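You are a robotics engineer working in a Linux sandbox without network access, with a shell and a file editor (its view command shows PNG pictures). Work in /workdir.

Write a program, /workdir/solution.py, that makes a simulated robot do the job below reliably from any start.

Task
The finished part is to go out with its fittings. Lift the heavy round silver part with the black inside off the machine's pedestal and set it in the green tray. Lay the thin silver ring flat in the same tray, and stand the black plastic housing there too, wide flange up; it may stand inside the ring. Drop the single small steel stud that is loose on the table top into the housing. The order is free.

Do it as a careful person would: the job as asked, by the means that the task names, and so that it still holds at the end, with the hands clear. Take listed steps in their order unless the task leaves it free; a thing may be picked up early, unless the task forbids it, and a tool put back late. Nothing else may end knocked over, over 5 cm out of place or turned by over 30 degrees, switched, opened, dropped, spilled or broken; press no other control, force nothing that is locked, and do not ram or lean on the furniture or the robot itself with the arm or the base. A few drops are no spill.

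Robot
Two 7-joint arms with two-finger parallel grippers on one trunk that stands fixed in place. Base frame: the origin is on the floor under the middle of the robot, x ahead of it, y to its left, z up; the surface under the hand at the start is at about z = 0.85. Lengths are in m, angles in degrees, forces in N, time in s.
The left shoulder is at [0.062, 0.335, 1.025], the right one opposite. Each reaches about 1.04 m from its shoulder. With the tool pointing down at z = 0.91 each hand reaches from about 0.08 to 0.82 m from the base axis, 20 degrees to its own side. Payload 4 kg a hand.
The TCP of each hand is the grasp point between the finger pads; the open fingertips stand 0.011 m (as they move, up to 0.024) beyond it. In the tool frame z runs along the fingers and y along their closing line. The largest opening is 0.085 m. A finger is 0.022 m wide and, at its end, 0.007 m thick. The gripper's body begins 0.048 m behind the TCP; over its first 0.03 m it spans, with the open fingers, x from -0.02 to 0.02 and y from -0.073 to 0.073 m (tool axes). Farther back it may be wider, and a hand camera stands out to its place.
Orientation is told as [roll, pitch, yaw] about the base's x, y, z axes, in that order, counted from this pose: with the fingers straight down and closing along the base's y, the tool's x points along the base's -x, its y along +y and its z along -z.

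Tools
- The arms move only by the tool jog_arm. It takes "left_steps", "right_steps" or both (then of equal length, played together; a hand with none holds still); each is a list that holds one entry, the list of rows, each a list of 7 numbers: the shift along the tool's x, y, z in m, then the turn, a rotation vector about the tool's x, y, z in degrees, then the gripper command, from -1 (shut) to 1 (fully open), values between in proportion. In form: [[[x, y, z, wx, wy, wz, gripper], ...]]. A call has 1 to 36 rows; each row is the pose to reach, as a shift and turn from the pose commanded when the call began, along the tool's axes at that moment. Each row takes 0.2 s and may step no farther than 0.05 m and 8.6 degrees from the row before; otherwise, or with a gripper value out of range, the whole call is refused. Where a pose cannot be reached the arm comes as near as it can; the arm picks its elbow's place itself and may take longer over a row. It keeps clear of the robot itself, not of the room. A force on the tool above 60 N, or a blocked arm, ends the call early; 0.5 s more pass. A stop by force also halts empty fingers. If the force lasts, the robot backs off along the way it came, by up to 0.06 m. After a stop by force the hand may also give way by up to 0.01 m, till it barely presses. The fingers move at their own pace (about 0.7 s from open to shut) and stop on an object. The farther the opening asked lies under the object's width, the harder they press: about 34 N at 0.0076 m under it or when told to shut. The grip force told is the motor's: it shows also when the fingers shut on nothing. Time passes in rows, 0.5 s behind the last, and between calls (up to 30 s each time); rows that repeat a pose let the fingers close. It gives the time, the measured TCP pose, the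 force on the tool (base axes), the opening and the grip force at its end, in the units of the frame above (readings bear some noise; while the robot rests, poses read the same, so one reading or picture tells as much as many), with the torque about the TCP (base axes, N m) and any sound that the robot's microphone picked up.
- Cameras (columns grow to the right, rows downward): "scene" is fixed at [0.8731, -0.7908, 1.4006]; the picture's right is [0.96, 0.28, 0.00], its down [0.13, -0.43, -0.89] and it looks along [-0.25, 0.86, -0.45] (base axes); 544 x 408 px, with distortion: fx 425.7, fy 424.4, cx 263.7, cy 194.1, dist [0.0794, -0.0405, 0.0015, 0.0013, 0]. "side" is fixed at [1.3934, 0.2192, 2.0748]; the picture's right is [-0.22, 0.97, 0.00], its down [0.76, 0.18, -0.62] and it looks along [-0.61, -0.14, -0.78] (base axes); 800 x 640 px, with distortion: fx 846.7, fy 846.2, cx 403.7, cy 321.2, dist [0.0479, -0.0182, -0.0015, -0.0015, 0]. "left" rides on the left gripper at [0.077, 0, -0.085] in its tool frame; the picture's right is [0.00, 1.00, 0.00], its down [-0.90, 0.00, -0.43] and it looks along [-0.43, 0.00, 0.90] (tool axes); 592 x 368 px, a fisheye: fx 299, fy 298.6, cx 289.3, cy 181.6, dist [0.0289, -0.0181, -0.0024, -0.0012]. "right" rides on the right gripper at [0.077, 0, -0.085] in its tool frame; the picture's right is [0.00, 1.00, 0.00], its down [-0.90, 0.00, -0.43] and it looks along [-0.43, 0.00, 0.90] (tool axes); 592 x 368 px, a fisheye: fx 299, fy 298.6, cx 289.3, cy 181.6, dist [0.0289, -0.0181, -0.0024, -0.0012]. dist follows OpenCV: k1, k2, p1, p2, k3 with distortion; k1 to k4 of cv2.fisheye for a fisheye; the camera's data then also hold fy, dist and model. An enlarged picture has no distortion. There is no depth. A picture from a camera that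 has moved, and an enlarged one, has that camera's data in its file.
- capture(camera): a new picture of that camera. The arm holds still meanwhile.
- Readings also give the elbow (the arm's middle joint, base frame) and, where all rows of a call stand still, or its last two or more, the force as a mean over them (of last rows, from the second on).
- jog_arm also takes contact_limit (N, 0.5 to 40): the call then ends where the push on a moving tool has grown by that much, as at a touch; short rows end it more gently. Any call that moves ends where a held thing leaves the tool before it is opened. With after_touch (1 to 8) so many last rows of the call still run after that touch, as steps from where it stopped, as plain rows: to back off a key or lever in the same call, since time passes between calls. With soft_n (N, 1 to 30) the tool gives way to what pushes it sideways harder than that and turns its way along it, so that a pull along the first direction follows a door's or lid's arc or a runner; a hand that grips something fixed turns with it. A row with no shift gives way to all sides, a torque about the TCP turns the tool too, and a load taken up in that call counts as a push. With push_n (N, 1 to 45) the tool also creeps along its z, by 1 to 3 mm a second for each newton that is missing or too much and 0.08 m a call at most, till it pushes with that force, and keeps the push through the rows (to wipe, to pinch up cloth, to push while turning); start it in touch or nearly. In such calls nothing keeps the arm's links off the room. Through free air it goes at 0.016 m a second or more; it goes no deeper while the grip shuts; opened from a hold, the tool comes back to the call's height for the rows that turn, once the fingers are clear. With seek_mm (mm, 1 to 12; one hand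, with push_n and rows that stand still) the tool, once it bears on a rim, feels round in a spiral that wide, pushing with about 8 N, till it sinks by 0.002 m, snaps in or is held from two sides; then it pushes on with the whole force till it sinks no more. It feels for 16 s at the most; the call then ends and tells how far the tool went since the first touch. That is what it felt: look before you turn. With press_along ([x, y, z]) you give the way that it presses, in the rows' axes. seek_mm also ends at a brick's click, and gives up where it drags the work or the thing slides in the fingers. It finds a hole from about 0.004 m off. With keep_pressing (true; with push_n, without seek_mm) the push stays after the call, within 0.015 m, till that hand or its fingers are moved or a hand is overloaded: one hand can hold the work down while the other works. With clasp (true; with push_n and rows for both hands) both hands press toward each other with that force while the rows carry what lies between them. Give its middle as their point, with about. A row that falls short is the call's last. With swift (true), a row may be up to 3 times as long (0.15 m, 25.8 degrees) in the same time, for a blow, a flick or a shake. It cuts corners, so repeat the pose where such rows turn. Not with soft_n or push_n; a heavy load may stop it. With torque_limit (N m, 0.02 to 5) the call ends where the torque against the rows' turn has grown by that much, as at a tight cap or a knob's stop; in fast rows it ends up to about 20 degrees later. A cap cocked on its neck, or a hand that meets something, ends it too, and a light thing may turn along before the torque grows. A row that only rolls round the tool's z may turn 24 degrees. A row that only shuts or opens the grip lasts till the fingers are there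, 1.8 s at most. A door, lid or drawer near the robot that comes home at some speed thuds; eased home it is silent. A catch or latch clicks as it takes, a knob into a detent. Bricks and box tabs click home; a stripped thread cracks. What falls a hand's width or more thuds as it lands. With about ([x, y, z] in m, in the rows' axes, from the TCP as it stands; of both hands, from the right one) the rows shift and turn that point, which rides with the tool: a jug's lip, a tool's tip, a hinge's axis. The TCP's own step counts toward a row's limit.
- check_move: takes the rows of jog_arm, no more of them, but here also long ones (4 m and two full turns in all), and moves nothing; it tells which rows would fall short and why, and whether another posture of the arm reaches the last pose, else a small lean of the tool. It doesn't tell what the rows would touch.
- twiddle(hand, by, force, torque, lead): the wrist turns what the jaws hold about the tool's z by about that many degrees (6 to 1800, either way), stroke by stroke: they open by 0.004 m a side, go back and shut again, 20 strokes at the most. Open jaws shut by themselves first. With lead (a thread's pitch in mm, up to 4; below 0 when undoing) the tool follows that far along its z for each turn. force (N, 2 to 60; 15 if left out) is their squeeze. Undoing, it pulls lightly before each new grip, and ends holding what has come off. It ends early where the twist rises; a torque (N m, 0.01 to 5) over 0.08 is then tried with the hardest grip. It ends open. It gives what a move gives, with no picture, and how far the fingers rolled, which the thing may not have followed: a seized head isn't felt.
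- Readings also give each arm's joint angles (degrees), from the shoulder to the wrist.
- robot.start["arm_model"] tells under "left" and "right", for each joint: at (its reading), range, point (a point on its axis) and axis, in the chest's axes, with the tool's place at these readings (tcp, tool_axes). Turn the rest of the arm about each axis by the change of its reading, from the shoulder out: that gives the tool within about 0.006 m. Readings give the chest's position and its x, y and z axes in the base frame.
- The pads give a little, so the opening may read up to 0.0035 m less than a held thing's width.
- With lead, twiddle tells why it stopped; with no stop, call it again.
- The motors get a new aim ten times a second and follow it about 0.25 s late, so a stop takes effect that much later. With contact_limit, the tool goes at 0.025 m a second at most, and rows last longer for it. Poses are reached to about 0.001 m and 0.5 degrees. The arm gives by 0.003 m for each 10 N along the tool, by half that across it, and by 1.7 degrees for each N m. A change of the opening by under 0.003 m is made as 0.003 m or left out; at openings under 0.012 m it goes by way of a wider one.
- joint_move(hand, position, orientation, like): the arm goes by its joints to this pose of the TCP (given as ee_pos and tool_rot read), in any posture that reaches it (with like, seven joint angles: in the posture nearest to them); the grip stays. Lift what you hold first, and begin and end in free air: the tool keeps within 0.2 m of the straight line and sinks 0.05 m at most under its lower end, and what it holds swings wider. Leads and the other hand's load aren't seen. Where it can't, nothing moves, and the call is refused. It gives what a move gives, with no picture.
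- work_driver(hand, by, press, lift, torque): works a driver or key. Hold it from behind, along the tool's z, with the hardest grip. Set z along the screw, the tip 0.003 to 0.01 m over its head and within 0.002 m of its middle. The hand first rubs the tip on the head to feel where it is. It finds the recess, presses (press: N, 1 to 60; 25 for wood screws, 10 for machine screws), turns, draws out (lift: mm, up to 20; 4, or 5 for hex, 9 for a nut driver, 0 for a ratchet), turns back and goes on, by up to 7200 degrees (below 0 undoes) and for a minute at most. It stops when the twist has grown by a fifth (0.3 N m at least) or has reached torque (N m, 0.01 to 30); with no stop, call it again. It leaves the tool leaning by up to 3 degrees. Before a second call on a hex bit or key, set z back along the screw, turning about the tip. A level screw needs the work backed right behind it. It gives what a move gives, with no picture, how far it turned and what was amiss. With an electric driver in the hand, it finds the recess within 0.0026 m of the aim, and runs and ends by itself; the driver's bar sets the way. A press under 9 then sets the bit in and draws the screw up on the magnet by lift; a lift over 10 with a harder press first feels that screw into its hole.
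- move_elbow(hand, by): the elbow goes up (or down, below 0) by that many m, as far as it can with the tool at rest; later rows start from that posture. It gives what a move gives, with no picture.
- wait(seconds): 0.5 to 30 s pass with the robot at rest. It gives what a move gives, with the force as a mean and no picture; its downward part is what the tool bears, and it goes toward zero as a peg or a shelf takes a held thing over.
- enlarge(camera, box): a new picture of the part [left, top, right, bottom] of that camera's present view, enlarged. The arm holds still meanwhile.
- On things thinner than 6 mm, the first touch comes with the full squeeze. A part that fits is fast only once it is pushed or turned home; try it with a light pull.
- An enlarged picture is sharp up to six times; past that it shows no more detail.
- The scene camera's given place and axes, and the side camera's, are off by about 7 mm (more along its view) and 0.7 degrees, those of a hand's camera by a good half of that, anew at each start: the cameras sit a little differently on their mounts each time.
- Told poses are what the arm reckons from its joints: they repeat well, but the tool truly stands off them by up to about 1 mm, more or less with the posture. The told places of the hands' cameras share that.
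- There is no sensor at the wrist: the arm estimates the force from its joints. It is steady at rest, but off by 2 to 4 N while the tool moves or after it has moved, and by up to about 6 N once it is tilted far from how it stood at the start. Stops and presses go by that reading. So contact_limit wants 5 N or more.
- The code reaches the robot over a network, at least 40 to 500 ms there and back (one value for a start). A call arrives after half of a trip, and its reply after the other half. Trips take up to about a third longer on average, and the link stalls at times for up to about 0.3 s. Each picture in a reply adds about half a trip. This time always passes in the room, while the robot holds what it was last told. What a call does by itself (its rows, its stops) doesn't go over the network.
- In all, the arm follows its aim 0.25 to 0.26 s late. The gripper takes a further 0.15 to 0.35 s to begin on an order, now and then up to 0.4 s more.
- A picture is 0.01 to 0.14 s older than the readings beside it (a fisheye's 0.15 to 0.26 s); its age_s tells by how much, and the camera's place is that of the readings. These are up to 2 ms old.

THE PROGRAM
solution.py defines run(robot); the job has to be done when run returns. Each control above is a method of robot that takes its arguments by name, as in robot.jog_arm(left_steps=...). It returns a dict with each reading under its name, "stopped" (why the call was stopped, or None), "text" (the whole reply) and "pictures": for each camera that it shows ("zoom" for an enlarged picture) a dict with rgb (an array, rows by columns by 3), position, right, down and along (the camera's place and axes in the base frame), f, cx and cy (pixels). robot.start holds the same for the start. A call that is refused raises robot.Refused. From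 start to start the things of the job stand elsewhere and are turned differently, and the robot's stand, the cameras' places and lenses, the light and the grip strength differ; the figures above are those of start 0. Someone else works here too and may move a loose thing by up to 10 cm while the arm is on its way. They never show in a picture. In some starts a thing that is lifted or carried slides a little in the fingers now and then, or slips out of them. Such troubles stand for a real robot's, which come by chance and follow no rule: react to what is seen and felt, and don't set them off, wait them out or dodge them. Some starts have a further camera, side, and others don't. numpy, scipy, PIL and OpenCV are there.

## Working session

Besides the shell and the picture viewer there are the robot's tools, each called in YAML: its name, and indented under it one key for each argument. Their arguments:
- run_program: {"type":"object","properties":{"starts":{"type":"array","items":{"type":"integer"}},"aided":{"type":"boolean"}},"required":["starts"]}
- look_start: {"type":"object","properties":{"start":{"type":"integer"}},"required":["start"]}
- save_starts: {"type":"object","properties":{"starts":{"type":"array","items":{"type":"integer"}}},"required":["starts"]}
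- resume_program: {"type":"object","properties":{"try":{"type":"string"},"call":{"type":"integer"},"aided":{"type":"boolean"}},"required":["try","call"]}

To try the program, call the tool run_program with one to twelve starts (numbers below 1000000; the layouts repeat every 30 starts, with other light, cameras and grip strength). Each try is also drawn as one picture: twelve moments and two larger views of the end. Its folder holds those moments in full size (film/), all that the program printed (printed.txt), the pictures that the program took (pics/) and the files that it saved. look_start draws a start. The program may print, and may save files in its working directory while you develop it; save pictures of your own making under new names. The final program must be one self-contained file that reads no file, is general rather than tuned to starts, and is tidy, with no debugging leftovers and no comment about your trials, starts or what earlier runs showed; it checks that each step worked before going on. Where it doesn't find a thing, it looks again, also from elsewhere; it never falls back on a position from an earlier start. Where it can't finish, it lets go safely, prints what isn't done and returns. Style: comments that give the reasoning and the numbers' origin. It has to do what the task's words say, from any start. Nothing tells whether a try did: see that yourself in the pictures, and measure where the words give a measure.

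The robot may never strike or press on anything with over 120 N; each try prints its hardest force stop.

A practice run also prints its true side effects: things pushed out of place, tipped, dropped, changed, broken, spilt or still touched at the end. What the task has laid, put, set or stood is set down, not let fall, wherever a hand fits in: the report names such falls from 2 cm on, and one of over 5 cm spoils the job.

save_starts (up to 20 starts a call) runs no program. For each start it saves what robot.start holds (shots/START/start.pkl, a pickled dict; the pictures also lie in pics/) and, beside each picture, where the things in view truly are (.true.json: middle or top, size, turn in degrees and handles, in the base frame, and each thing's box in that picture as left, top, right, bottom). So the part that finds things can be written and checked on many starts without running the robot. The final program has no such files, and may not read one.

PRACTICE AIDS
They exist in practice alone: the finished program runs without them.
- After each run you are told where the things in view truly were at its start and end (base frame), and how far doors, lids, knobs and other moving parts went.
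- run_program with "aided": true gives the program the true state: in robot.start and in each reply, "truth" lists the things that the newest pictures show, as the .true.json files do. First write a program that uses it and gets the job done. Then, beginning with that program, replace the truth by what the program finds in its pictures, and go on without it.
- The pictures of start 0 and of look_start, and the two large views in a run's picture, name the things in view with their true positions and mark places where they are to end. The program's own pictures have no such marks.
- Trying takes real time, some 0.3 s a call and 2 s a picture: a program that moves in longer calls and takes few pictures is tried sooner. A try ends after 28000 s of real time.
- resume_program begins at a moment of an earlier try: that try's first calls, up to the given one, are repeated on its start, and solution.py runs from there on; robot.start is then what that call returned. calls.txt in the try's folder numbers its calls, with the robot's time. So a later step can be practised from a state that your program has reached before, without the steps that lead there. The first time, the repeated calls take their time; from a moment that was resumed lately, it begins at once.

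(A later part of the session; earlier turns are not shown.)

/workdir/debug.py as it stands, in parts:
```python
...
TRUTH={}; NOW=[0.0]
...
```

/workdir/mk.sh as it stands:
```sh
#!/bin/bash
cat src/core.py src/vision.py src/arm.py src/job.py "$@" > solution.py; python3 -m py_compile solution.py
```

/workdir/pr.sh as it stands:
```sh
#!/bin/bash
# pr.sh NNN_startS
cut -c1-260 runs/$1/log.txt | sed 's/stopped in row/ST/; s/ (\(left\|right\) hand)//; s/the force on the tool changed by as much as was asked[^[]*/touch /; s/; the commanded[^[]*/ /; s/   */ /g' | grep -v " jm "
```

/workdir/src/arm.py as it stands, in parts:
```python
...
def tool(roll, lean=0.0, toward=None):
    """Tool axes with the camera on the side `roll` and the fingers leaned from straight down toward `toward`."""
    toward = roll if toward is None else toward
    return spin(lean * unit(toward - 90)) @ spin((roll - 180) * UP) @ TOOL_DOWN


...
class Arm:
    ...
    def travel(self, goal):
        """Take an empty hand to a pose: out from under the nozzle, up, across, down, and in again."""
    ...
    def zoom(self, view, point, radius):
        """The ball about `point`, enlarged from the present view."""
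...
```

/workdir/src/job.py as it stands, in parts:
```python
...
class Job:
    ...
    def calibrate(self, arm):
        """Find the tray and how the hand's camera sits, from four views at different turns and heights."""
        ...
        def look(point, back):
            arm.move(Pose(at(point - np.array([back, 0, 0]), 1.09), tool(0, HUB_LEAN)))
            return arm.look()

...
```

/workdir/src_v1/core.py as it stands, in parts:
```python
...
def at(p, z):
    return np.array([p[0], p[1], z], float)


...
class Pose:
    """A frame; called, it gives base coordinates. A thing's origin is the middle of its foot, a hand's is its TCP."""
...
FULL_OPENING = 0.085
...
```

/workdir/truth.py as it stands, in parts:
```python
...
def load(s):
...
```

```bash
cd /workdir && for s in 60 61 62 63 65 66 67 68 69 70 71 73; do echo "== $s"; ./pr.sh 033_start$s | grep -E "(measured|in hand|unmoved) housing|inside" | cut -c1-170; done
```

```text
== 60
 168.4 measured housing: [0.4908 0.3393 0.8497] t3.5 y32.5 0.8036 | true [0.488,0.345,0.900] t0 y-15.0
 180.0 unmoved housing: [0.4951 0.3439 0.85 ] t0.0 y32.5 0.85 0.0024 | true [0.488,0.345,0.900] t0 y-15.0
 196.0 in hand housing: [0.4227 0.0892 0.8903] t1.8 y33.9 0.8333 [ 0.008 0.0043 -0.0049] | true [0.416,0.090,0.941] t4 y-16.0
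 222.2 measured housing: [0.4249 0.0816 0.852 ] t4.9 y8.3 0.7589 | true [0.416,0.090,0.904] t0 y-15.0
 234.1 unmoved housing: [0.428 0.0823 0.852 ] t4.9 y8.3 0.77 0.0031 | true [0.416,0.090,0.904] t0 y-15.0
 267.7 measured housing: [0.4532 0.0226 0.874 ] t30.0 y1.1 0.7946 | true [0.435,0.051,0.912] t18 y-7.0
 279.9 unmoved housing: [0.4499 0.0224 0.874 ] t30.0 y1.1 0.47 0.0033 | true [0.435,0.051,0.912] t18 y-7.0
 294.6 in hand housing: [0.4092 0.0918 0.9106] t5.8 y-66.1 0.5208 [ 0.0009 -0.0022 0.0145] | true [0.415,0.090,0.930] t7 y-17.0
 321.8 measured housing: [0.4171 0.0864 0.8535] t1.8 y32.4 0.7411 | true [0.413,0.089,0.904] t0 y-15.0
 343.3 inside stud: None 0.5383 | true [0.395,-0.335,0.860] t0 y-17.0
 380.9 unmoved housing: [0.4198 0.0859 0.854 ] t0.0 y32.4 0.79 0.002 | true [0.413,0.089,0.904] t0 y-15.0
 393.5 inside stud: None 2.456 | true [0.415,0.089,0.868] t0 y-27.0
== 61
 155.5 measured housing: [0.4157 0.3188 0.8515] t5.4 y-124.5 0.8125 | true [0.422,0.326,0.900] t0 y-167.0
 164.8 unmoved housing: [0.4154 0.3204 0.8515] t5.4 y-124.5 0.64 0.0016 | true [0.422,0.326,0.900] t0 y-167.0
 194.1 measured housing: [0.3672 0.338 0.8516] t5.0 y-123.0 0.8036 | true [0.373,0.345,0.900] t0 y-166.0
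 203.0 unmoved housing: [0.3673 0.3406 0.8516] t5.0 y-123.0 0.63 0.0026 | true [0.373,0.345,0.900] t0 y-166.0
 217.6 in hand housing: [0.4114 0.1294 0.931 ] t45.6 y38.4 0.4267 [-0.0072 -0.0113 0.0129] | true [0.402,0.093,0.927] t26 y-167.0
 239.5 measured housing: [0.381 0.0991 0.8629] t4.5 y-109.1 0.8036 | true [0.389,0.098,0.910] t13 y-166.0
 247.1 unmoved housing: [0.382 0.1007 0.8629] t4.5 y-109.1 0.69 0.0019 | true [0.389,0.098,0.910] t13 y-166.0
 259.1 in hand housing: [0.3904 0.1228 0.9322] t34.9 y69.0 0.4714 [-0.0129 -0.0069 0.0226] | true [0.400,0.092,0.933] t29 y-170.0
 281.0 measured housing: [0.3762 0.0911 0.8621] t2.5 y-107.2 0.75 | true [0.384,0.095,0.911] t13 y-174.0
 288.6 unmoved housing: [0.3765 0.0932 0.8621] t2.5 y-107.2 0.72 0.0021 | true [0.384,0.095,0.911] t13 y-174.0
 300.9 in hand housing: [0.3849 0.1063 0.9081] t23.5 y-154.0 0.7746 [-0.0054 -0.0041 0.005 ] | true [0.412,0.089,0.946] t12 y-175.0
 325.4 measured housing: [0.4035 0.0929 0.8543] t2.3 y-128.7 0.8304 | true [0.410,0.093,0.904] t0 y-174.0
 348.5 inside stud: None 0.1528 | true [0.317,-0.261,0.860] t0 y-112.0
 382.9 unmoved housing: [0.4025 0.0926 0.854 ] t0.0 y-128.7 0.89 0.0012 | true [0.410,0.093,0.904] t0 y-174.0
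 394.4 inside stud: None 2.2689 | true [0.405,0.093,0.868] t0 y-124.0
== 62
 173.5 measured housing: [0.3104 0.3592 0.8517] t3.1 y135.1 0.7768 | true [0.307,0.354,0.900] t0 y88.0
 181.2 unmoved housing: [0.306 0.3607 0.85 ] t0.0 y135.1 0.79 0.0008 | true [0.307,0.354,0.900] t0 y88.0
 199.4 in hand housing: [0.4276 0.1413 0.8906] t2.9 y62.3 0.806 [ 0.0033 0.0069 -0.0058] | true [0.420,0.140,0.940] t4 y14.0
 225.7 measured housing: [0.4283 0.1362 0.8563] t4.0 y62.9 0.7054 | true [0.421,0.140,0.904] t0 y15.0
 248.3 inside stud: None 0.3569 | true [0.294,-0.398,0.860] t0 y-142.0
 289.9 unmoved housing: [0.4238 0.1496 0.854 ] t0.0 y62.9 0.72 0.0098 | true [0.417,0.150,0.904] t0 y14.0
 347.2 measured housing: [0.4228 0.1465 0.8559] t3.6 y61.3 0.7411 | true [0.417,0.150,0.904] t0 y14.0
== 63
 158.7 measured housing: [0.3786 0.2942 0.8491] t2.3 y33.0 0.9196 | true [0.374,0.299,0.900] t0 y-13.0
 168.6 unmoved housing: [0.3807 0.2966 0.85 ] t0.0 y33.0 0.88 0.0008 | true [0.374,0.299,0.900] t0 y-13.0
 184.4 in hand housing: [0.4318 0.0309 0.8979] t4.5 y37.9 0.7576 [ 0.0062 -0.0026 0.0023] | true [0.420,0.040,0.941] t3 y-16.0
 209.5 measured housing: [0.4252 0.0354 0.8527] t1.2 y30.4 0.8125 | true [0.421,0.039,0.904] t0 y-15.0
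 233.8 inside stud: None 0.5539 | true [0.312,-0.412,0.860] t0 y13.0
 270.8 unmoved housing: [0.4275 0.0345 0.854 ] t0.0 y30.4 0.91 0.001 | true [0.421,0.039,0.904] t0 y-15.0
 282.6 inside stud: None 2.4373 | true [0.424,0.036,0.868] t0 y40.0
== 65
 173.9 measured housing: [0.3758 0.3396 0.8528] t12.0 y-41.1 0.7768 | true [0.368,0.355,0.900] t0 y-86.0
 181.2 unmoved housing: [0.3741 0.3401 0.8528] t12.0 y-41.1 0.78 0.0018 | true [0.368,0.355,0.900] t0 y-86.0
 196.1 in hand housing: [0.3616 0.057 0.9185] t33.6 y105.8 0.5333 [ 0.0031 -0.014 0.0087] | true [0.386,0.073,0.916] t35 y-73.0
 215.4 measured housing: [0.3724 0.0448 0.8602] t9.0 y-27.6 0.7054 | true [0.378,0.055,0.912] t16 y-70.0
 221.0 unmoved housing: [0.3704 0.0457 0.8602] t9.0 y-27.6 0.83 0.0022 | true [0.378,0.055,0.912] t16 y-70.0
 233.1 in hand housing: [0.3625 0.0959 0.9266] t34.0 y106.5 0.5286 [ 0.0025 -0.0048 0.018 ] | true [0.398,0.079,0.940] t19 y-73.0
 254.2 measured housing: [0.3736 0.0455 0.8579] t15.2 y-135.3 0.8125 | true [0.391,0.063,0.904] t0 y-81.0
 263.9 unmoved housing: [0.3744 0.0491 0.8579] t15.2 y-135.3 0.4 0.0038 | true [0.391,0.063,0.904] t0 y-81.0
 279.7 measured housing: [0.3732 0.0448 0.8583] t15.8 y-135.3 0.8214 | true [0.391,0.063,0.904] t0 y-81.0
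 289.6 unmoved housing: [0.3748 0.0485 0.8583] t15.8 y-135.3 0.4 0.0041 | true [0.391,0.063,0.904] t0 y-81.0
 301.6 in hand housing: [0.4233 0.1287 0.9293] t46.5 y44.3 0.4795 [-0.0063 -0.0041 0.0113] | true [0.400,0.099,0.942] t14 y-82.0
 324.8 measured housing: [0.4003 0.1044 0.8545] t5.3 y-34.2 0.8661 | true [0.407,0.108,0.905] t2 y-81.0
 331.7 unmoved housing: [0.399 0.1052 0.8545] t5.3 y-34.2 0.91 0.0015 | true [0.407,0.108,0.905] t2 y-81.0
 342.9 in hand housing: [0.4022 0.0781 0.8944] t4.2 y-35.0 0.9483 [-0.0011 -0.0026 -0.0024] | true [0.404,0.087,0.943] t5 y-85.0
 369.6 inside stud: None 0.6172 | true [0.276,-0.227,0.860] t0 y-45.0
 404.1 unmoved housing: [0.4052 0.0891 0.8599] t0.1 y-35.0 0.4 0.0055 | true [0.407,0.084,0.904] t0 y-88.0
 458.1 measured housing: [0.3984 0.0787 0.8547] t5.9 y-40.3 0.8571 | true [0.407,0.084,0.904] t0 y-88.0
 465.0 unmoved housing: [0.3973 0.0806 0.8547] t5.9 y-40.3 0.91 0.0022 | true [0.407,0.084,0.904] t0 y-88.0
 476.3 in hand housing: [0.3995 0.0755 0.8937] t5.2 y-45.2 0.9298 [-0.0007 -0.0035 -0.0026] | true [0.404,0.087,0.940] t5 y-90.0
 497.4 measured housing: [0.3967 0.0804 0.855 ] t6.9 y-45.3 0.8482 | true [0.406,0.084,0.904] t0 y-93.0
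 504.6 unmoved housing: [0.3955 0.0823 0.855 ] t6.9 y-45.3 0.88 0.0023 | true [0.406,0.084,0.904] t0 y-93.0
 515.5 in hand housing: [0.4018 0.0778 0.8927] t4.6 y-39.1 0.9492 [-0.001 -0.003 -0.003] | true [0.404,0.087,0.940] t6 y-96.0
 537.8 measured housing: [0.3968 0.0797 0.8551] t7.5 y-50.1 0.875 | true [0.407,0.083,0.904] t0 y-98.0
 544.7 unmoved housing: [0.3958 0.0821 0.8551] t7.5 y-50.1 0.9 0.0026 | true [0.407,0.083,0.904] t0 y-98.0
 555.7 in hand housing: [0.3707 0.0929 0.8998] t24.0 y167.2 0.8784 [-0.0018 -0.0033 -0.0014] | true [0.404,0.087,0.940] t6 y-101.0
 576.9 measured housing: [0.396 0.0792 0.8549] t7.3 y-55.8 0.8125 | true [0.407,0.083,0.904] t0 y-104.0
 584.0 unmoved housing: [0.395 0.0818 0.8549] t7.3 y-55.8 0.91 0.0028 | true [0.407,0.083,0.904] t0 y-104.0
 595.0 in hand housing: [0.3765 0.1022 0.898 ] t24.7 y138.7 0.8514 [-0.0015 -0.0026 -0.0031] | true [0.405,0.086,0.939] t5 y-107.0
 616.4 measured housing: [0.3956 0.0792 0.8552] t6.1 y-59.9 0.8125 | true [0.405,0.083,0.904] t0 y-108.0
 623.8 unmoved housing: [0.3947 0.0819 0.8552] t6.1 y-59.9 0.88 0.0028 | true [0.405,0.083,0.904] t0 y-108.0
 635.0 in hand housing: [0.3987 0.0887 0.8882] t3.6 y-115.7 0.6849 [-0.007 -0.0035 -0.0081] | true [0.404,0.086,0.939] t4 y-112.0
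== 66
 185.3 measured housing: [0.4281 0.3712 0.8514] t2.8 y-137.0 0.8393 | true [0.432,0.370,0.900] t0 y178.0
 196.8 unmoved housing: [0.4258 0.372 0.85 ] t0.0 y-137.0 0.89 0.001 | true [0.432,0.370,0.900] t0 y178.0
 213.2 in hand housing: [0.4001 0.1398 0.8972] t4.4 y-125.8 0.9273 [-0.0066 -0.0024 0.0015] | true [0.409,0.133,0.941] t3 y177.0
 242.1 measured housing: [0.4042 0.1323 0.8553] t3.4 y-138.7 0.7411 | true [0.409,0.134,0.904] t0 y178.0
 269.7 inside stud: None 0.1994 | true [0.433,-0.328,0.860] t0 y56.0
 313.5 unmoved housing: [0.4032 0.1339 0.854 ] t0.0 y-138.7 0.8 0.0026 | true [0.409,0.134,0.904] t0 y178.0
 326.5 inside stud: None 1.3529 | true [0.398,0.130,0.864] t79 y96.0
== 67
 141.7 measured housing: [0.3421 0.3059 0.8519] t3.7 y-123.9 0.8839 | true [0.346,0.309,0.900] t0 y-167.0
 149.6 unmoved housing: [0.3391 0.3087 0.85 ] t0.0 y-123.9 0.89 0.0009 | true [0.346,0.309,0.900] t0 y-167.0
 163.2 in hand housing: [0.2965 0.1318 0.9397] t41.0 y61.2 0.7031 [-0.0123 -0.0045 0.0254] | true [0.311,0.084,0.941] t3 y-173.0
 186.2 measured housing: [0.3047 0.085 0.855 ] t2.2 y-127.8 0.8214 | true [0.310,0.084,0.904] t0 y-173.0
 205.0 inside stud: None 0.112 | true [0.397,-0.490,0.860] t0 y109.0
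 244.3 unmoved housing: [0.3039 0.0832 0.854 ] t0.0 y-127.8 0.91 0.0015 | true [0.310,0.084,0.904] t0 y-173.0
 257.8 inside stud: None 2.4213 | true [0.306,0.085,0.868] t0 y114.0
== 68
 174.6 measured housing: [0.3875 0.3134 0.8508] t2.7 y57.2 0.8929 | true [0.380,0.316,0.900] t0 y10.0
 185.2 unmoved housing: [0.3829 0.3139 0.85 ] t0.0 y57.2 0.07 0.0047 | true [0.441,0.386,0.900] t0 y12.0
 202.8 measured housing: [0.448 0.3839 0.8503] t2.6 y59.0 0.8839 | true [0.441,0.386,0.900] t0 y12.0
 213.5 unmoved housing: [0.4486 0.387 0.85 ] t0.0 y59.0 0.8 0.0006 | true [0.441,0.386,0.900] t0 y12.0
 230.8 in hand housing: [0.4226 0.0967 0.8996] t9.1 y56.0 0.65 [0.0076 0.0021 0.0027] | true [0.404,0.089,0.940] t4 y9.0
 257.9 measured housing: [0.4114 0.0849 0.8547] t2.8 y55.2 0.8214 | true [0.405,0.088,0.904] t0 y9.0
 281.9 inside stud: None 0.5766 | true [0.316,-0.383,0.860] t0 y-43.0
 325.2 unmoved housing: [0.4122 0.0866 0.854 ] t0.0 y55.2 0.84 0.0013 | true [0.405,0.088,0.904] t0 y9.0
 338.5 inside stud: None 2.3371 | true [0.409,0.087,0.868] t0 y-62.0
== 69
 177.2 measured housing: [0.4169 0.2329 0.8487] t3.5 y-141.2 0.8036 | true [0.428,0.232,0.900] t0 y174.0
 187.8 unmoved housing: [0.4192 0.232 0.85 ] t0.0 y-141.2 0.16 0.0027 | true [0.388,0.292,0.900] t0 y176.0
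 205.8 measured housing: [0.3815 0.2891 0.8513] t4.4 y-141.2 0.8571 | true [0.388,0.292,0.900] t0 y176.0
 216.9 unmoved housing: [0.3812 0.2946 0.85 ] t0.0 y-141.2 0.78 0.0016 | true [0.388,0.292,0.900] t0 y176.0
 233.7 in hand housing: [0.4169 0.0429 0.8969] t4.9 y-136.2 0.9286 [-0.0069 -0.001 0.0008] | true [0.428,0.035,0.942] t3 y172.0
 261.9 measured housing: [0.4223 0.0384 0.8545] t2.6 y-141.2 0.8125 | true [0.427,0.035,0.904] t0 y173.0
 285.0 inside stud: None 0.1489 | true [0.309,-0.321,0.860] t0 y0.0
 325.7 unmoved housing: [0.4193 0.037 0.854 ] t0.0 y-141.2 0.86 0.0009 | true [0.427,0.035,0.904] t0 y173.0
 338.5 inside stud: None 1.083 | true [0.457,0.032,0.868] t180 y141.0
== 70
 163.4 measured housing: [0.3806 0.3793 0.8521] t2.0 y-137.1 0.8482 | true [0.387,0.376,0.900] t0 y178.0
 172.9 unmoved housing: [0.3803 0.3781 0.85 ] t0.0 y-137.1 0.91 0.0017 | true [0.387,0.376,0.900] t0 y178.0
 187.7 in hand housing: [0.3637 0.1725 0.932 ] t32.8 y4.1 0.7538 [-0.0113 -0.002 0.0236] | true [0.359,0.133,0.941] t4 y175.0
 212.4 measured housing: [0.3536 0.1362 0.8544] t1.4 y-138.2 0.7857 | true [0.359,0.134,0.904] t0 y176.0
 235.0 inside stud: None 0.1427 | true [0.543,-0.351,0.860] t0 y-24.0
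 275.4 unmoved housing: [0.3541 0.1347 0.854 ] t0.0 y-138.2 0.84 0.0023 | true [0.359,0.134,0.904] t0 y176.0
 287.0 inside stud: None 1.7123 | true [0.347,0.147,0.864] t79 y27.0
== 71
 174.7 measured housing: [0.4704 0.2928 0.8501] t2.2 y-143.9 0.8929 | true [0.476,0.289,0.900] t0 y171.0
 186.2 unmoved housing: [0.4691 0.2915 0.85 ] t0.0 y-143.9 0.91 0.0009 | true [0.476,0.289,0.900] t0 y171.0
 202.6 in hand housing: [0.3536 0.1286 0.9297] t36.0 y25.1 0.7101 [-0.0093 0.0021 0.019 ] | true [0.343,0.085,0.941] t3 y165.0
 230.5 measured housing: [0.3372 0.0883 0.8535] t1.6 y-148.0 0.8036 | true [0.342,0.085,0.904] t0 y166.0
 255.5 inside stud: None 0.1225 | true [0.421,-0.490,0.860] t0 y159.0
 300.1 unmoved housing: [0.3358 0.0872 0.854 ] t0.0 y-148.0 0.91 0.0008 | true [0.342,0.085,0.904] t0 y166.0
 313.3 inside stud: None 1.6617 | true [0.331,0.093,0.864] t79 y-114.0
== 73
 153.4 measured housing: [0.3977 0.3061 0.8525] t3.6 y-142.1 0.8661 | true [0.402,0.308,0.900] t0 y174.0
 162.6 unmoved housing: [0.3958 0.3094 0.85 ] t0.0 y-142.1 0.85 0.0013 | true [0.402,0.308,0.900] t0 y174.0
 176.9 in hand housing: [0.4122 0.1315 0.9329] t37.6 y49.4 0.7656 [-0.0121 0.0011 0.0218] | true [0.413,0.084,0.942] t3 y171.0
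 201.8 measured housing: [0.4097 0.0851 0.8549] t2.8 y-142.9 0.7946 | true [0.413,0.084,0.904] t0 y172.0
 222.6 inside stud: None 0.1801 | true [0.417,-0.207,0.860] t0 y104.0
 255.3 unmoved housing: [0.4052 0.0841 0.854 ] t0.0 y-142.9 0.89 0.0024 | true [0.413,0.084,0.904] t0 y172.0
 267.4 inside stud: None 1.6389 | true [0.413,0.085,0.864] t78 y66.0
```

```bash
cd /workdir && grep -n "enlarge" runs/033_start65/calls.txt | cut -c1-150 | head -40; head -5 runs/033_start65/calls.txt | cut -c1-300; cat mont.py
```

```text
41:41 60.6 s enlarge
45:45 65.2 s enlarge
59:59 86.9 s enlarge
63:63 91.5 s enlarge
79:79 117.5 s enlarge
91:91 137.5 s enlarge
95:95 142.0 s enlarge
109:109 169.7 s enlarge
113:113 174.2 s enlarge
128:128 196.4 s enlarge
139:139 211.2 s enlarge
143:143 215.7 s enlarge
157:157 233.4 s enlarge
168:168 249.9 s enlarge
172:172 254.6 s enlarge
185:185 275.5 s enlarge
189:189 280.1 s enlarge
204:204 301.9 s enlarge
215:215 320.6 s enlarge
219:219 325.1 s enlarge
234:234 343.2 s enlarge
246:246 369.9 s enlarge
254:254 378.7 s enlarge
259:259 384.2 s enlarge
287:287 453.9 s enlarge
291:291 458.6 s enlarge
306:306 476.6 s enlarge
317:317 493.1 s enlarge
321:321 497.7 s enlarge
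336:336 515.8 s enlarge
347:347 533.6 s enlarge
351:351 538.1 s enlarge
366:366 556.0 s enlarge
377:377 572.6 s enlarge
381:381 577.2 s enlarge
396:396 595.4 s enlarge
407:407 612.2 s enlarge
411:411 616.8 s enlarge
426:426 635.3 s enlarge
440:440 671.2 s enlarge
1 2.8 s jog_arm
2 4.0 s joint_move
3 5.4 s jog_arm
4 6.5 s wait
5 6.7 s capture
import sys
from PIL import Image, ImageDraw
# usage: mont.py out cols cellw files...
out,cols,cw=sys.argv[1],int(sys.argv[2]),int(sys.argv[3]); fs=sys.argv[4:]
ims=[Image.open(f).convert('RGB') for f in fs]
ims=[i.resize((cw,int(i.height*cw/i.width)),Image.LANCZOS) for i in ims]
rows=[ims[k:k+cols] for k in range(0,len(ims),cols)]
H=sum(max(i.height for i in r) for r in rows)
W=Image.new('RGB',(cols*cw,H)); y=0;n=0
for r in rows:
    for k,i in enumerate(r):
        W.paste(i,(k*cw,y)); ImageDraw.Draw(W).text((k*cw+3,y+3),'/'.join(fs[n].split('/')[-3::2]),fill=(255,255,0)); n+=1
    y+=max(i.height for i in r)
W.save(out)
```

```bash
cd /workdir && ./pr.sh 033_start65 | cut -c1-200 | sed -n 14,50p; echo; ./pr.sh 033_start61 | cut -c1-200 | sed -n 14,50p
```

```text
 119.1 #80 r [0.3739 0.0117 0.9229] [-10.9, 0.1, -20.0] w0.0077 g40.5 F[-0.3, -3.0, -4.5] [33, 38, -29, 82, 20, 76, 95]
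 121.9 #81 r [0.3739 0.0111 0.881 ] [-10.9, 0.1, -20.0] w0.0077 g40.5 F[0.5, -2.1, -2.0] [34, 41, -28, 85, 22, 70, 93]
 132.5 sighting ring: [0.4046 0.0813 0.8578] t1.5 y-117.6 1.0 | true [0.402,0.082,0.869] t0 y-117.0
 141.7 measured ring: [0.4035 0.0811 0.8544] t1.7 y-117.3 0.8958 | true [0.402,0.082,0.869] t0 y-117.0
 164.4 sighting housing: [0.3668 0.3472 0.847 ] t1.3 y-40.4 0.9464 | true [0.368,0.355,0.900] t0 y-86.0
 173.9 measured housing: [0.3758 0.3396 0.8528] t12.0 y-41.1 0.7768 | true [0.368,0.355,0.900] t0 y-86.0
 181.2 unmoved housing: [0.3741 0.3401 0.8528] t12.0 y-41.1 0.78 0.0018 | true [0.368,0.355,0.900] t0 y-86.0
 187.6 #121 l [0.3308 0.3084 0.917 ] [-0.9, 11.9, 138.9] w0.0403 g40.1 F[-0.6, -0.6, 1.8] [1, 0, 5, 136, -14, 36, 56]
 189.0 #122 l [0.341 0.2998 0.9609] [0.1, 0.1, 138.9] w0.0371 g39.5 F[-0.4, -0.3, -2.5] [6, 3, 1, 121, 0, 56, 36]
 193.7 #123 l [0.3656 0.0457 0.9612] [0.0, -0.1, 139.9] w0.0276 g40.8 F[-0.4, 1.6, -0.9] [34, 20, -12, 98, 5, 62, -7]
 196.1 in hand housing: [0.3616 0.057 0.9185] t33.6 y105.8 0.5333 [ 0.0031 -0.014 0.0087] | true [0.386,0.073,0.916] t35 y-73.0
 197.9 #129 l [0.3655 0.0457 0.9609] [-0.1, -0.1, 139.9] w0.0276 g40.9 F[-0.3, 1.8, -1.0] [34, 20, -12, 99, 5, 62, -7]
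 199.2 #130 l [0.3662 0.0452 0.9599] [-0.1, 0.0, 140.0] w0.0276 g40.3 F[-0.8, 1.6, -0.5] ST 3: touch [34, 20, -12, 99, 5, 61, -8]
 206.1 sighting housing: [0.3858 0.049 0.8613] t4.6 y43.8 0.7589 | true [0.378,0.055,0.912] t16 y-70.0
 215.4 measured housing: [0.3724 0.0448 0.8602] t9.0 y-27.6 0.7054 | true [0.378,0.055,0.912] t16 y-70.0
 221.0 unmoved housing: [0.3704 0.0457 0.8602] t9.0 y-27.6 0.83 0.0022 | true [0.378,0.055,0.912] t16 y-70.0
 227.5 #150 l [0.3564 0.0047 0.9348] [7.8, -3.5, 152.5] w0.0374 g27.8 F[0.3, 1.2, 6.6] [33, 26, -12, 96, -4, 60, -15]
 229.2 #151 l [ 0.3478 -0.0016 0.961 ] [0.1, -0.1, 152.5] w0.0336 g35.4 F[-0.5, -0.5, 1.0] [41, 23, -10, 95, 4, 63, -25]
 230.6 #152 l [0.3731 0.0415 0.9606] [0.0, -0.3, 150.1] w0.0336 g34.6 F[-0.9, -1.0, -0.2] [35, 21, -10, 97, 4, 62, -17]
 233.1 in hand housing: [0.3625 0.0959 0.9266] t34.0 y106.5 0.5286 [ 0.0025 -0.0048 0.018 ] | true [0.398,0.079,0.940] t19 y-73.0
 234.9 #158 l [0.3731 0.0412 0.9606] [-0.1, -0.3, 150.1] w0.0336 g34.8 F[-0.9, -0.8, 0.1] [35, 21, -10, 97, 4, 62, -17]
 237.5 #159 l [0.3736 0.0416 0.9334] [-0.4, -0.1, 150.3] w0.0336 g34.1 F[0.3, -1.4, 0.5] ST 10: touch [36, 23, -10, 100, 5, 58, -18]
 244.7 sighting housing: [0.3898 0.0527 0.8491] t2.8 y-34.5 0.8929 | true [0.391,0.063,0.904] t0 y-81.0
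 254.2 measured housing: [0.3736 0.0455 0.8579] t15.2 y-135.3 0.8125 | true [0.391,0.063,0.904] t0 y-81.0
 263.9 unmoved housing: [0.3744 0.0491 0.8579] t15.2 y-135.3 0.4 0.0038 | true [0.391,0.063,0.904] t0 y-81.0
 270.3 sighting housing: [0.3871 0.0552 0.8509] t3.0 y-34.3 0.9286 | true [0.391,0.063,0.904] t0 y-81.0
 279.7 measured housing: [0.3732 0.0448 0.8583] t15.8 y-135.3 0.8214 | true [0.391,0.063,0.904] t0 y-81.0
 289.6 unmoved housing: [0.3748 0.0485 0.8583] t15.8 y-135.3 0.4 0.0041 | true [0.391,0.063,0.904] t0 y-81.0
 296.1 #197 l [0.3512 0.0923 0.9243] [0.3, 15.8, 43.9] w0.0283 g35.1 F[-2.1, -1.5, 5.3] [5, 24, -29, 107, -5, 56, 106]
 297.7 #198 l [0.3357 0.0827 0.9601] [-0.2, 0.4, 44.2] w0.028 g35.5 F[-1.0, 1.1, -1.5] [20, 16, -27, 107, 8, 59, 86]
 299.1 #199 l [0.3628 0.1239 0.9593] [-0.1, 0.6, 44.7] w0.028 g35.3 F[0.5, -2.2, -0.4] [13, 16, -25, 107, 7, 59, 94]
 301.6 in hand housing: [0.4233 0.1287 0.9293] t46.5 y44.3 0.4795 [-0.0063 -0.0041 0.0113] | true [0.400,0.099,0.942] t14 y-82.0
 303.4 #205 l [0.3624 0.1238 0.9595] [-0.1, 0.5, 44.7] w0.028 g35.3 F[0.5, -2.3, -0.4] [13, 15, -25, 107, 7, 59, 94]
 306.0 #206 l [0.3626 0.1239 0.9283] [0.0, 0.6, 44.6] w0.028 g35.3 F[0.1, -0.6, 0.5] ST 10: touch [14, 18, -25, 111, 9, 53, 92]
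 315.4 sighting housing: [0.4055 0.1043 0.8512] t3.0 y-36.0 0.875 | true [0.407,0.108,0.905] t2 y-81.0
 324.8 measured housing: [0.4003 0.1044 0.8545] t5.3 y-34.2 0.8661 | true [0.407,0.108,0.905] t2 y-81.0
 331.7 unmoved housing: [0.399 0.1052 0.8545] t5.3 y-34.2 0.91 0.0015 | true [0.407,0.108,0.905] t2 y-81.0

 122.8 measured ring: [0.4142 0.081 0.8538] t1.7 y-39.8 0.8958 | true [0.414,0.081,0.869] t0 y-40.0
 146.0 sighting housing: [0.4144 0.3226 0.8504] t2.0 y-122.3 0.7857 | true [0.422,0.326,0.900] t0 y-167.0
 155.5 measured housing: [0.4157 0.3188 0.8515] t5.4 y-124.5 0.8125 | true [0.422,0.326,0.900] t0 y-167.0
 164.8 unmoved housing: [0.4154 0.3204 0.8515] t5.4 y-124.5 0.64 0.0016 | true [0.422,0.326,0.900] t0 y-167.0
 171.4 #104 l [0.3712 0.3544 0.9141] [-5.1, 3.2, 55.8] w0.0404 g33.9 F[-1.6, 2.2, 3.2] [-10, 10, 0, 123, -8, 45, 140]
 172.7 #105 l [0.3716 0.3487 0.9613] [0.2, 0.0, 55.7] w0.0288 g34.8 F[-0.5, 0.8, -2.6] ST 4: the held thing left the tool [-4, 7, -1, 116, 0, 57, 128]
 173.9 #106 l [0.3718 0.349 0.961 ] [0.2, 0.0, 55.7] w0.0288 g34.8 F[-0.2, 0.7, -2.4] [-4, 7, -1, 116, 0, 57, 128]
 175.5 #107 l [0.3713 0.3493 0.9502] [0.1, 0.0, 55.7] w0.0288 g34.8 F[-0.5, -0.5, -0.3] ST 5: touch [-4, 8, -1, 118, 0, 55, 128]
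 184.6 sighting housing: [0.3642 0.343 0.851 ] t2.4 y-120.0 0.7411 | true [0.373,0.345,0.900] t0 y-166.0
 194.1 measured housing: [0.3672 0.338 0.8516] t5.0 y-123.0 0.8036 | true [0.373,0.345,0.900] t0 y-166.0
 203.0 unmoved housing: [0.3673 0.3406 0.8516] t5.0 y-123.0 0.63 0.0026 | true [0.373,0.345,0.900] t0 y-166.0
 209.5 #128 l [0.3209 0.3714 0.9143] [-4.8, 2.4, 57.3] w0.0404 g34.7 F[0.0, 1.7, 3.0] [-4, 4, 12, 131, -9, 44, 145]
 210.9 #129 l [0.323 0.3668 0.9621] [0.3, 0.0, 57.1] w0.0388 g35.5 F[0.5, 0.8, -2.2] [0, 0, 8, 123, 0, 57, 131]
 215.0 #130 l [0.3677 0.1172 0.9602] [0.1, 0.1, 54.8] w0.0332 g32.0 F[-0.2, -0.5, -2.2] [26, 15, -10, 106, 3, 59, 88]
 217.6 in hand housing: [0.4114 0.1294 0.931 ] t45.6 y38.4 0.4267 [-0.0072 -0.0113 0.0129] | true [0.402,0.093,0.927] t26 y-167.0
 219.4 #136 l [0.3678 0.1178 0.9602] [0.1, 0.1, 54.9] w0.0324 g33.3 F[0.0, 0.7, -1.8] [26, 15, -10, 106, 3, 59, 88]
 221.1 #137 l [0.3685 0.1176 0.9476] [0.0, 0.0, 54.9] w0.0324 g33.4 F[-0.5, -0.1, 0.4] ST 5: touch [26, 16, -10, 108, 3, 57, 87]
 230.1 sighting housing: [0.3769 0.1022 0.8634] t8.9 y-122.1 0.8304 | true [0.389,0.098,0.910] t13 y-166.0
 239.5 measured housing: [0.381 0.0991 0.8629] t4.5 y-109.1 0.8036 | true [0.389,0.098,0.910] t13 y-166.0
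 247.1 unmoved housing: [0.382 0.1007 0.8629] t4.5 y-109.1 0.69 0.0019 | true [0.389,0.098,0.910] t13 y-166.0
 253.6 #157 l [0.3347 0.1106 0.9334] [1.5, -3.6, 70.9] w0.0444 g29.5 F[2.2, -0.4, 5.5] [32, 16, -10, 111, 7, 56, 62]
 255.3 #158 l [0.3309 0.1159 0.961 ] [0.3, -0.1, 70.8] w0.036 g31.7 F[-1.2, 0.0, -2.7] [29, 12, -11, 111, 3, 58, 68]
 256.6 #159 l [0.3618 0.1059 0.9612] [0.0, -0.1, 70.3] w0.036 g32.0 F[0.3, 0.0, -0.8] [28, 15, -11, 106, 3, 59, 70]
 259.1 in hand housing: [0.3904 0.1228 0.9322] t34.9 y69.0 0.4714 [-0.0129 -0.0069 0.0226] | true [0.400,0.092,0.933] t29 y-170.0
 260.8 #165 l [0.3617 0.1059 0.961 ] [0.0, -0.1, 70.3] w0.036 g31.7 F[0.1, 0.0, -0.5] [28, 15, -11, 106, 3, 59, 70]
 262.8 #166 l [0.362 0.1057 0.9429] [0.0, -0.1, 70.3] w0.036 g31.8 F[-0.8, 1.1, -1.4] ST 7: touch [28, 17, -11, 108, 4, 56, 69]
 271.5 sighting housing: [0.3839 0.0958 0.8611] t4.6 y-80.7 0.8214 | true [0.384,0.095,0.911] t13 y-174.0
 281.0 measured housing: [0.3762 0.0911 0.8621] t2.5 y-107.2 0.75 | true [0.384,0.095,0.911] t13 y-174.0
 288.6 unmoved housing: [0.3765 0.0932 0.8621] t2.5 y-107.2 0.72 0.0021 | true [0.384,0.095,0.911] t13 y-174.0
 295.1 #186 l [0.3286 0.1083 0.9297] [1.5, 1.8, 72.8] w0.042 g32.3 F[2.9, -0.4, 1.9] [28, 15, -11, 113, 1, 53, 68]
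 296.4 #187 l [0.325 0.1078 0.9612] [0.0, 0.1, 72.7] w0.0424 g32.8 F[-0.5, 0.8, -0.6] [30, 11, -12, 111, 3, 58, 65]
 298.4 #188 l [0.3601 0.1021 0.9617] [0.0, 0.1, 74.7] w0.0424 g31.9 F[-0.9, 0.6, -0.6] [28, 15, -11, 106, 3, 59, 65]
 300.9 in hand housing: [0.3849 0.1063 0.9081] t23.5 y-154.0 0.7746 [-0.0054 -0.0041 0.005 ] | true [0.412,0.089,0.946] t12 y-175.0
 303.5 #194 l [0.36 0.1021 0.9613] [0.0, 0.1, 74.7] w0.0424 g31.8 F[-0.7, 0.5, -0.7] [28, 15, -11, 106, 3, 59, 65]
 306.6 #195 l [0.3609 0.101 0.9247] [-0.8, 0.2, 74.7] w0.0424 g32.0 F[0.6, 0.3, -0.1] ST 11: touch [29, 18, -11, 110, 4, 52, 64]
 316.0 sighting housing: [0.4078 0.0925 0.8572] t4.7 y-126.6 0.6518 | true [0.410,0.093,0.904] t0 y-174.0
 325.4 measured housing: [0.4035 0.0929 0.8543] t2.3 y-128.7 0.8304 | true [0.410,0.093,0.904] t0 y-174.0
```

```bash
cd /workdir && R=runs/033_start65/pics; python3 mont.py m.png 3 500 $R/109_zoom.png $R/113_zoom.png $R/128_zoom.png $R/168_zoom.png $R/172_zoom.png $R/234_zoom.png 2>&1 || ls $R | grep zoom; cat off.py | head -60
```

```text
Traceback (most recent call last):
  File "/workdir/mont.py", line 5, in <module>
    ims=[Image.open(f).convert('RGB') for f in fs]
         ~~~~~~~~~~^^^
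FileNotFoundError: [Errno 2] No such file or directory: 'runs/033_start65/pics/109_zoom.png'
051_zoom.json
051_zoom.png
056_zoom.json
056_zoom.png
073_zoom.json
073_zoom.png
078_zoom.json
078_zoom.png
098_zoom.json
098_zoom.png
112_zoom.json
112_zoom.png
117_zoom.json
117_zoom.png
134_zoom.json
134_zoom.png
138_zoom.json
138_zoom.png
155_zoom.json
155_zoom.png
168_zoom.json
168_zoom.png
172_zoom.json
172_zoom.png
188_zoom.json
188_zoom.png
200_zoom.json
200_zoom.png
204_zoom.json
204_zoom.png
218_zoom.json
218_zoom.png
223_zoom.json
223_zoom.png
239_zoom.json
239_zoom.png
251_zoom.json
251_zoom.png
255_zoom.json
255_zoom.png
271_zoom.json
271_zoom.png
285_zoom.json
285_zoom.png
293_zoom.json
293_zoom.png
298_zoom.json
298_zoom.png
329_zoom.json
329_zoom.png
333_zoom.json
333_zoom.png
349_zoom.json
349_zoom.png
361_zoom.json
361_zoom.png
365_zoom.json
365_zoom.png
381_zoom.json
381_zoom.png
392_zoom.json
392_zoom.png
396_zoom.json
396_zoom.png
412_zoom.json
412_zoom.png
424_zoom.json
424_zoom.png
428_zoom.json
428_zoom.png
443_zoom.json
443_zoom.png
455_zoom.json
455_zoom.png
459_zoom.json
459_zoom.png
475_zoom.json
475_zoom.png
490_zoom.json
490_zoom.png
494_zoom.json
494_zoom.png
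517_zoom.json
517_zoom.png
531_zoom.json
531_zoom.png
535_zoom.json
535_zoom.png
551_zoom.json
551_zoom.png
564_zoom.json
564_zoom.png
568_zoom.json
568_zoom.png
584_zoom.json
584_zoom.png
596_zoom.json
596_zoom.png
601_zoom.json
601_zoom.png
617_zoom.json
617_zoom.png
629_zoom.json
629_zoom.png
633_zoom.json
633_zoom.png
650_zoom.json
650_zoom.png
662_zoom.json
662_zoom.png
666_zoom.json
666_zoom.png
683_zoom.json
683_zoom.png
exec(open('src/core.py').read()); exec(open('src/vision.py').read()); from dev import *
import time,sys
np.set_printoptions(suppress=True,linewidth=200,precision=4)
def V(L,k,M=np.zeros(6)): return View(L[k],M,L[k]['opening'])
MM=pickle.load(open('v/mounts.pkl','rb'))
def err(p,t,dy=0,off=np.zeros(3)):
    o=p(off); return f"({(o[0]-t['centre'][0])*1000:5.1f},{(o[1]-t['centre'][1])*1000:5.1f},{(o[2]-.85)*1000:5.1f}) t{p.tilt:4.1f} y{wrap(p.yaw-t['yaw']-dy):6.1f}"
```

```bash
cd /workdir && R=runs/033_start65/pics; python3 mont.py m.png 3 500 $R/134_zoom.png $R/138_zoom.png $R/155_zoom.png $R/200_zoom.png $R/204_zoom.png $R/271_zoom.png; cat $R/134_zoom.json; cat dev.py | head -50; python3 - <<'E'
import json
d=json.load(open('/workdir/shots/5/pics/000_scene.true.json')) if __import__('os').path.exists('/workdir/shots/5/pics/000_scene.true.json') else None
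print([t for t in d if 'hous' in t['name']] if isinstance(d,list) else d and list(d)[:5])
E
```

```text
{"position": [0.3676, 0.2703, 1.1744], "right": [-1.0, 0.0012, 0.002], "down": [0.002, 0.9031, 0.4296], "along": [-0.0013, 0.4296, -0.9031], "f": 568.4, "cx": 287.3, "cy": 419.0, "age_s": 0.226}import json,glob,re,pickle
import numpy as np, cv2
from PIL import Image
def loadpic(path):
    c=json.load(open(path.replace('.png','.json')))
    c={k:(np.array(v,float) if isinstance(v,list) else v) for k,v in c.items()}
    c['rgb']=np.array(Image.open(path).convert('RGB')); return c
def draw(view,pts,out=None,scale=2,img=None,col=(255,0,0)):
    if img is None: img=cv2.resize(np.clip(view.rgb,0,255).astype(np.uint8),None,fx=scale,fy=scale,interpolation=cv2.INTER_CUBIC)
    for u in view.project(np.reshape(pts,(-1,3))):
        if np.all(np.abs(u)<5000): cv2.circle(img,(int(round(((u[0]+.5)*scale-.5)*16)),int(round(((u[1]+.5)*scale-.5)*16))),16,col,-1,cv2.LINE_AA,4)
    if out: Image.fromarray(img).save(out)
    return img
def survey(s):
    f=glob.glob(f'/workdir/runs/*_start{s}/survey.pkl')[-1]; return pickle.load(open(f,'rb'))
def sheet(ims,cols,cw,out,labels=None):
    ims=[np.clip(i,0,255).astype(np.uint8) for i in ims]
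    ims=[cv2.resize(i,(cw,int(i.shape[0]*cw/i.shape[1])),interpolation=cv2.INTER_AREA) for i in ims]
    if labels:
        for i,l in zip(ims,labels): cv2.putText(i,str(l),(3,13),0,0.45,(255,255,0))
    rows=[ims[k:k+cols] for k in range(0,len(ims),cols)]
    W=np.zeros((sum(max(i.shape[0] for i in r) for r in rows),cols*cw,3),np.uint8); y=0
    for r in rows:
        for k,i in enumerate(r): W[y:y+i.shape[0],k*cw:(k+1)*cw]=i
        y+=max(i.shape[0] for i in r)
    Image.fromarray(W).save(out)
['time_s', 'things']
```

View /workdir/m.png

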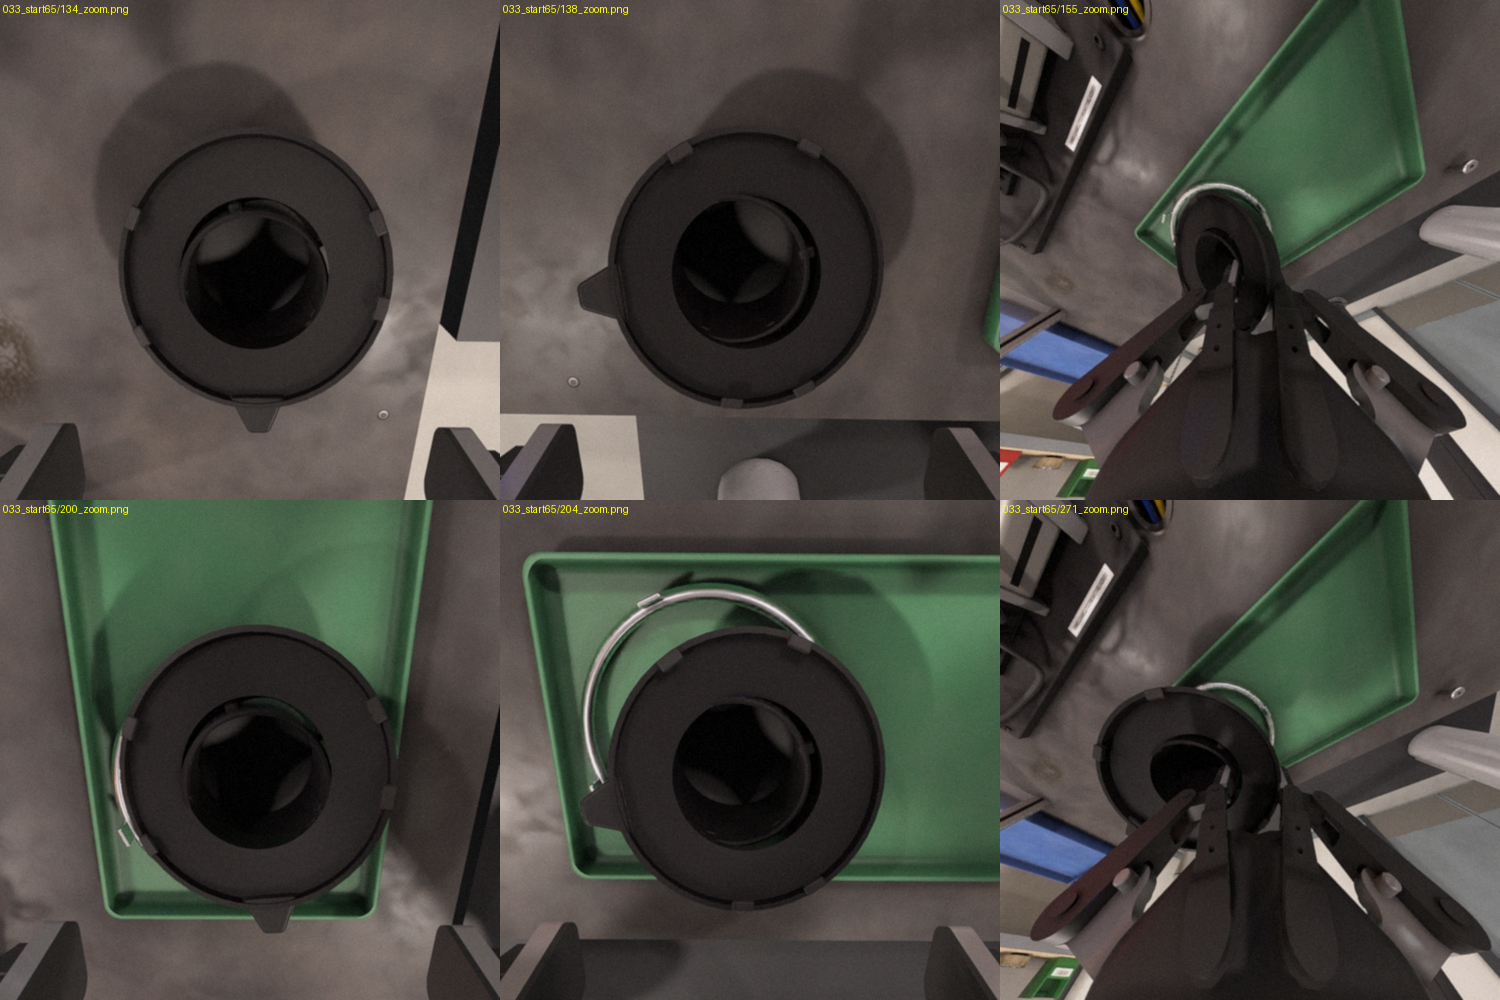

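```bash
cd /workdir && cat > x6.py <<'E'

import pickle
def _run(robot):
    job=Job(robot); arm=job.left
    job.calibrate(arm)
    t=TRUTH['plastic housing']; c=np.array(t['centre']); mid=at(c,0.90)
    out=[]
    for roll,lean,toward,dist in [(180,0,0,.16),(270,0,0,.16),(360,0,0,.16),(430,0,0,.16),
        (180,20,0,.16),(180,40,0,.16),(270,20,90,.16),(270,40,90,.16),(360,20,180,.16),(430,20,250,.16),(225,30,45,.16),(315,25,135,.16),(270,55,90,.18),(180,55,0,.14)]:
        axes=tool(roll,lean,toward=toward)
        arm.opening=FULL_OPENING
        try:
            ok=arm.travel(Pose(mid-dist*axes[:,2],axes))
            v=arm.zoom(arm.look(),mid,0.11)
            out.append(dict(pic=v.picture,mount=arm.mount,opening=v.opening,true=TRUTH['plastic housing']))
            print(roll,lean,ok)
        except robot.Refused as e: print(e)
    pickle.dump(out,open('hs.pkl','wb'))
E
./mk.sh debug.py x6.py; grep -h "true" runs/033_start{63,67,68}/log.txt | grep "measured housing" | head
```

```text
 158.7 measured housing: [0.3786 0.2942 0.8491] t2.3 y33.0 0.9196 | true [0.374,0.299,0.900] t0 y-13.0
 209.5 measured housing: [0.4252 0.0354 0.8527] t1.2 y30.4 0.8125 | true [0.421,0.039,0.904] t0 y-15.0
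 141.7 measured housing: [0.3421 0.3059 0.8519] t3.7 y-123.9 0.8839 | true [0.346,0.309,0.900] t0 y-167.0
 186.2 measured housing: [0.3047 0.085  0.855 ] t2.2 y-127.8 0.8214 | true [0.310,0.084,0.904] t0 y-173.0
 174.6 measured housing: [0.3875 0.3134 0.8508] t2.7 y57.2 0.8929 | true [0.380,0.316,0.900] t0 y10.0
 202.8 measured housing: [0.448  0.3839 0.8503] t2.6 y59.0 0.8839 | true [0.441,0.386,0.900] t0 y12.0
 257.9 measured housing: [0.4114 0.0849 0.8547] t2.8 y55.2 0.8214 | true [0.405,0.088,0.904] t0 y9.0
```

run_program:
  starts: [63,67]
  aided: true

```text
start 63: the program ran to its end; ended at 116 s after 82 calls; force stops 0; side effects: none; picture: runs/034_start63/film.png
truly, at the start (base frame, m): round part middle [0.93, -0.185, 0.992], turned -90.0 degrees; outfeed tray top [0.419, -0.05, 0.854], turned -90.0 degrees; bezel ring middle [0.642, -0.152, 0.865], turned 92.0 degrees; plastic housing middle [0.374, 0.299, 0.9], turned -13.0 degrees; spare stud middle [0.312, -0.412, 0.86], turned 13.0 degrees; outfeed tray middle [0.419, -0.05, 0.862], turned -90.0 degrees
truly, at the end (base frame, m): round part middle [0.93, -0.185, 0.992], turned -90.0 degrees; outfeed tray top [0.419, -0.05, 0.854], turned -90.0 degrees; bezel ring middle [0.642, -0.152, 0.865], turned 92.0 degrees; plastic housing middle [0.374, 0.299, 0.9], turned -13.0 degrees; spare stud middle [0.312, -0.412, 0.86], turned 13.0 degrees; outfeed tray middle [0.419, -0.05, 0.862], turned -90.0 degrees
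truly, parts that move: first chain link turns from -4 (shut) to 46 (open) degrees: 1.5 at the start, 1.5 to 1.5 on the way, 1.5 at the end; second chain link turns from -4 (shut) to 46 (open) degrees: -1.7 at the start, -1.7 to -1.7 on the way, -1.7 at the end; third chain link turns from -4 (shut) to 46 (open) degrees: 44.4 at the start, 44.4 to 44.4 on the way, 44.4 at the end; fourth chain link turns from -4 (shut) to 46 (open) degrees: 45.6 at the start, 45.6 to 45.6 on the way, 45.6 at the end; eighth chain link turns from -4 (shut) to 46 (open) degrees: 0 at the start, 0 to 0 on the way, 0 at the end; seventh chain link turns from -4 (shut) to 46 (open) degrees: -0 at the start, -0 to -0 on the way, -0 at the end; ninth chain link turns from -4 (shut) to 46 (open) degrees: 0 at the start, 0 to 0 on the way, 0 at the end; sixth chain link turns from -4 (shut) to 46 (open) degrees: 44.5 at the start, 44.5 to 44.5 on the way, 44.5 at the end
180 0 True
270 0 True
360 0 True
430 0 True
180 20 True
180 40 False
270 20 True
270 40 True
360 20 True
430 20 True
225 30 True
315 25 True
270 55 True
180 55 False

start 67: the program ran to its end; ended at 105 s after 84 calls; force stops 0; side effects: none; picture: runs/034_start67/film.png
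truly, at the start (base frame, m): round part middle [0.93, -0.135, 0.992], turned -90.0 degrees; outfeed tray top [0.309, 0.0, 0.854], turned -90.0 degrees; bezel ring middle [0.548, -0.103, 0.865], turned 6.0 degrees; plastic housing middle [0.346, 0.309, 0.9], turned -167.0 degrees; spare stud middle [0.397, -0.49, 0.86], turned 109.0 degrees; outfeed tray middle [0.309, 0.0, 0.862], turned -90.0 degrees
truly, at the end (base frame, m): round part middle [0.93, -0.135, 0.992], turned -90.0 degrees; outfeed tray top [0.309, 0.0, 0.854], turned -90.0 degrees; bezel ring middle [0.548, -0.103, 0.865], turned 6.0 degrees; plastic housing middle [0.346, 0.309, 0.9], turned -167.0 degrees; spare stud middle [0.397, -0.49, 0.86], turned 109.0 degrees; outfeed tray middle [0.309, 0.0, 0.862], turned -90.0 degrees
truly, parts that move: first chain link turns from -4 (shut) to 46 (open) degrees: 1.5 at the start, 1.5 to 1.5 on the way, 1.5 at the end; second chain link turns from -4 (shut) to 46 (open) degrees: -1.7 at the start, -1.7 to -1.7 on the way, -1.7 at the end; third chain link turns from -4 (shut) to 46 (open) degrees: 44.4 at the start, 44.4 to 44.4 on the way, 44.4 at the end; eighth chain link turns from -4 (shut) to 46 (open) degrees: 0 at the start, 0 to 0 on the way, 0 at the end; ninth chain link turns from -4 (shut) to 46 (open) degrees: 0 at the start, 0 to 0 on the way, 0 at the end; seventh chain link turns from -4 (shut) to 46 (open) degrees: -0 at the start, -0 to -0 on the way, -0 at the end; fourth chain link turns from -4 (shut) to 46 (open) degrees: 45.6 at the start, 45.6 to 45.6 on the way, 45.6 at the end; tenth chain link turns from -4 (shut) to 46 (open) degrees: 0 at the start, 0 to 0 on the way, 0 at the end
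180 0 True
270 0 True
360 0 True
430 0 True
180 20 True
180 40 False
270 20 True
270 40 True
360 20 True
430 20 True
225 30 True
315 25 True
270 55 True
180 55 False
```

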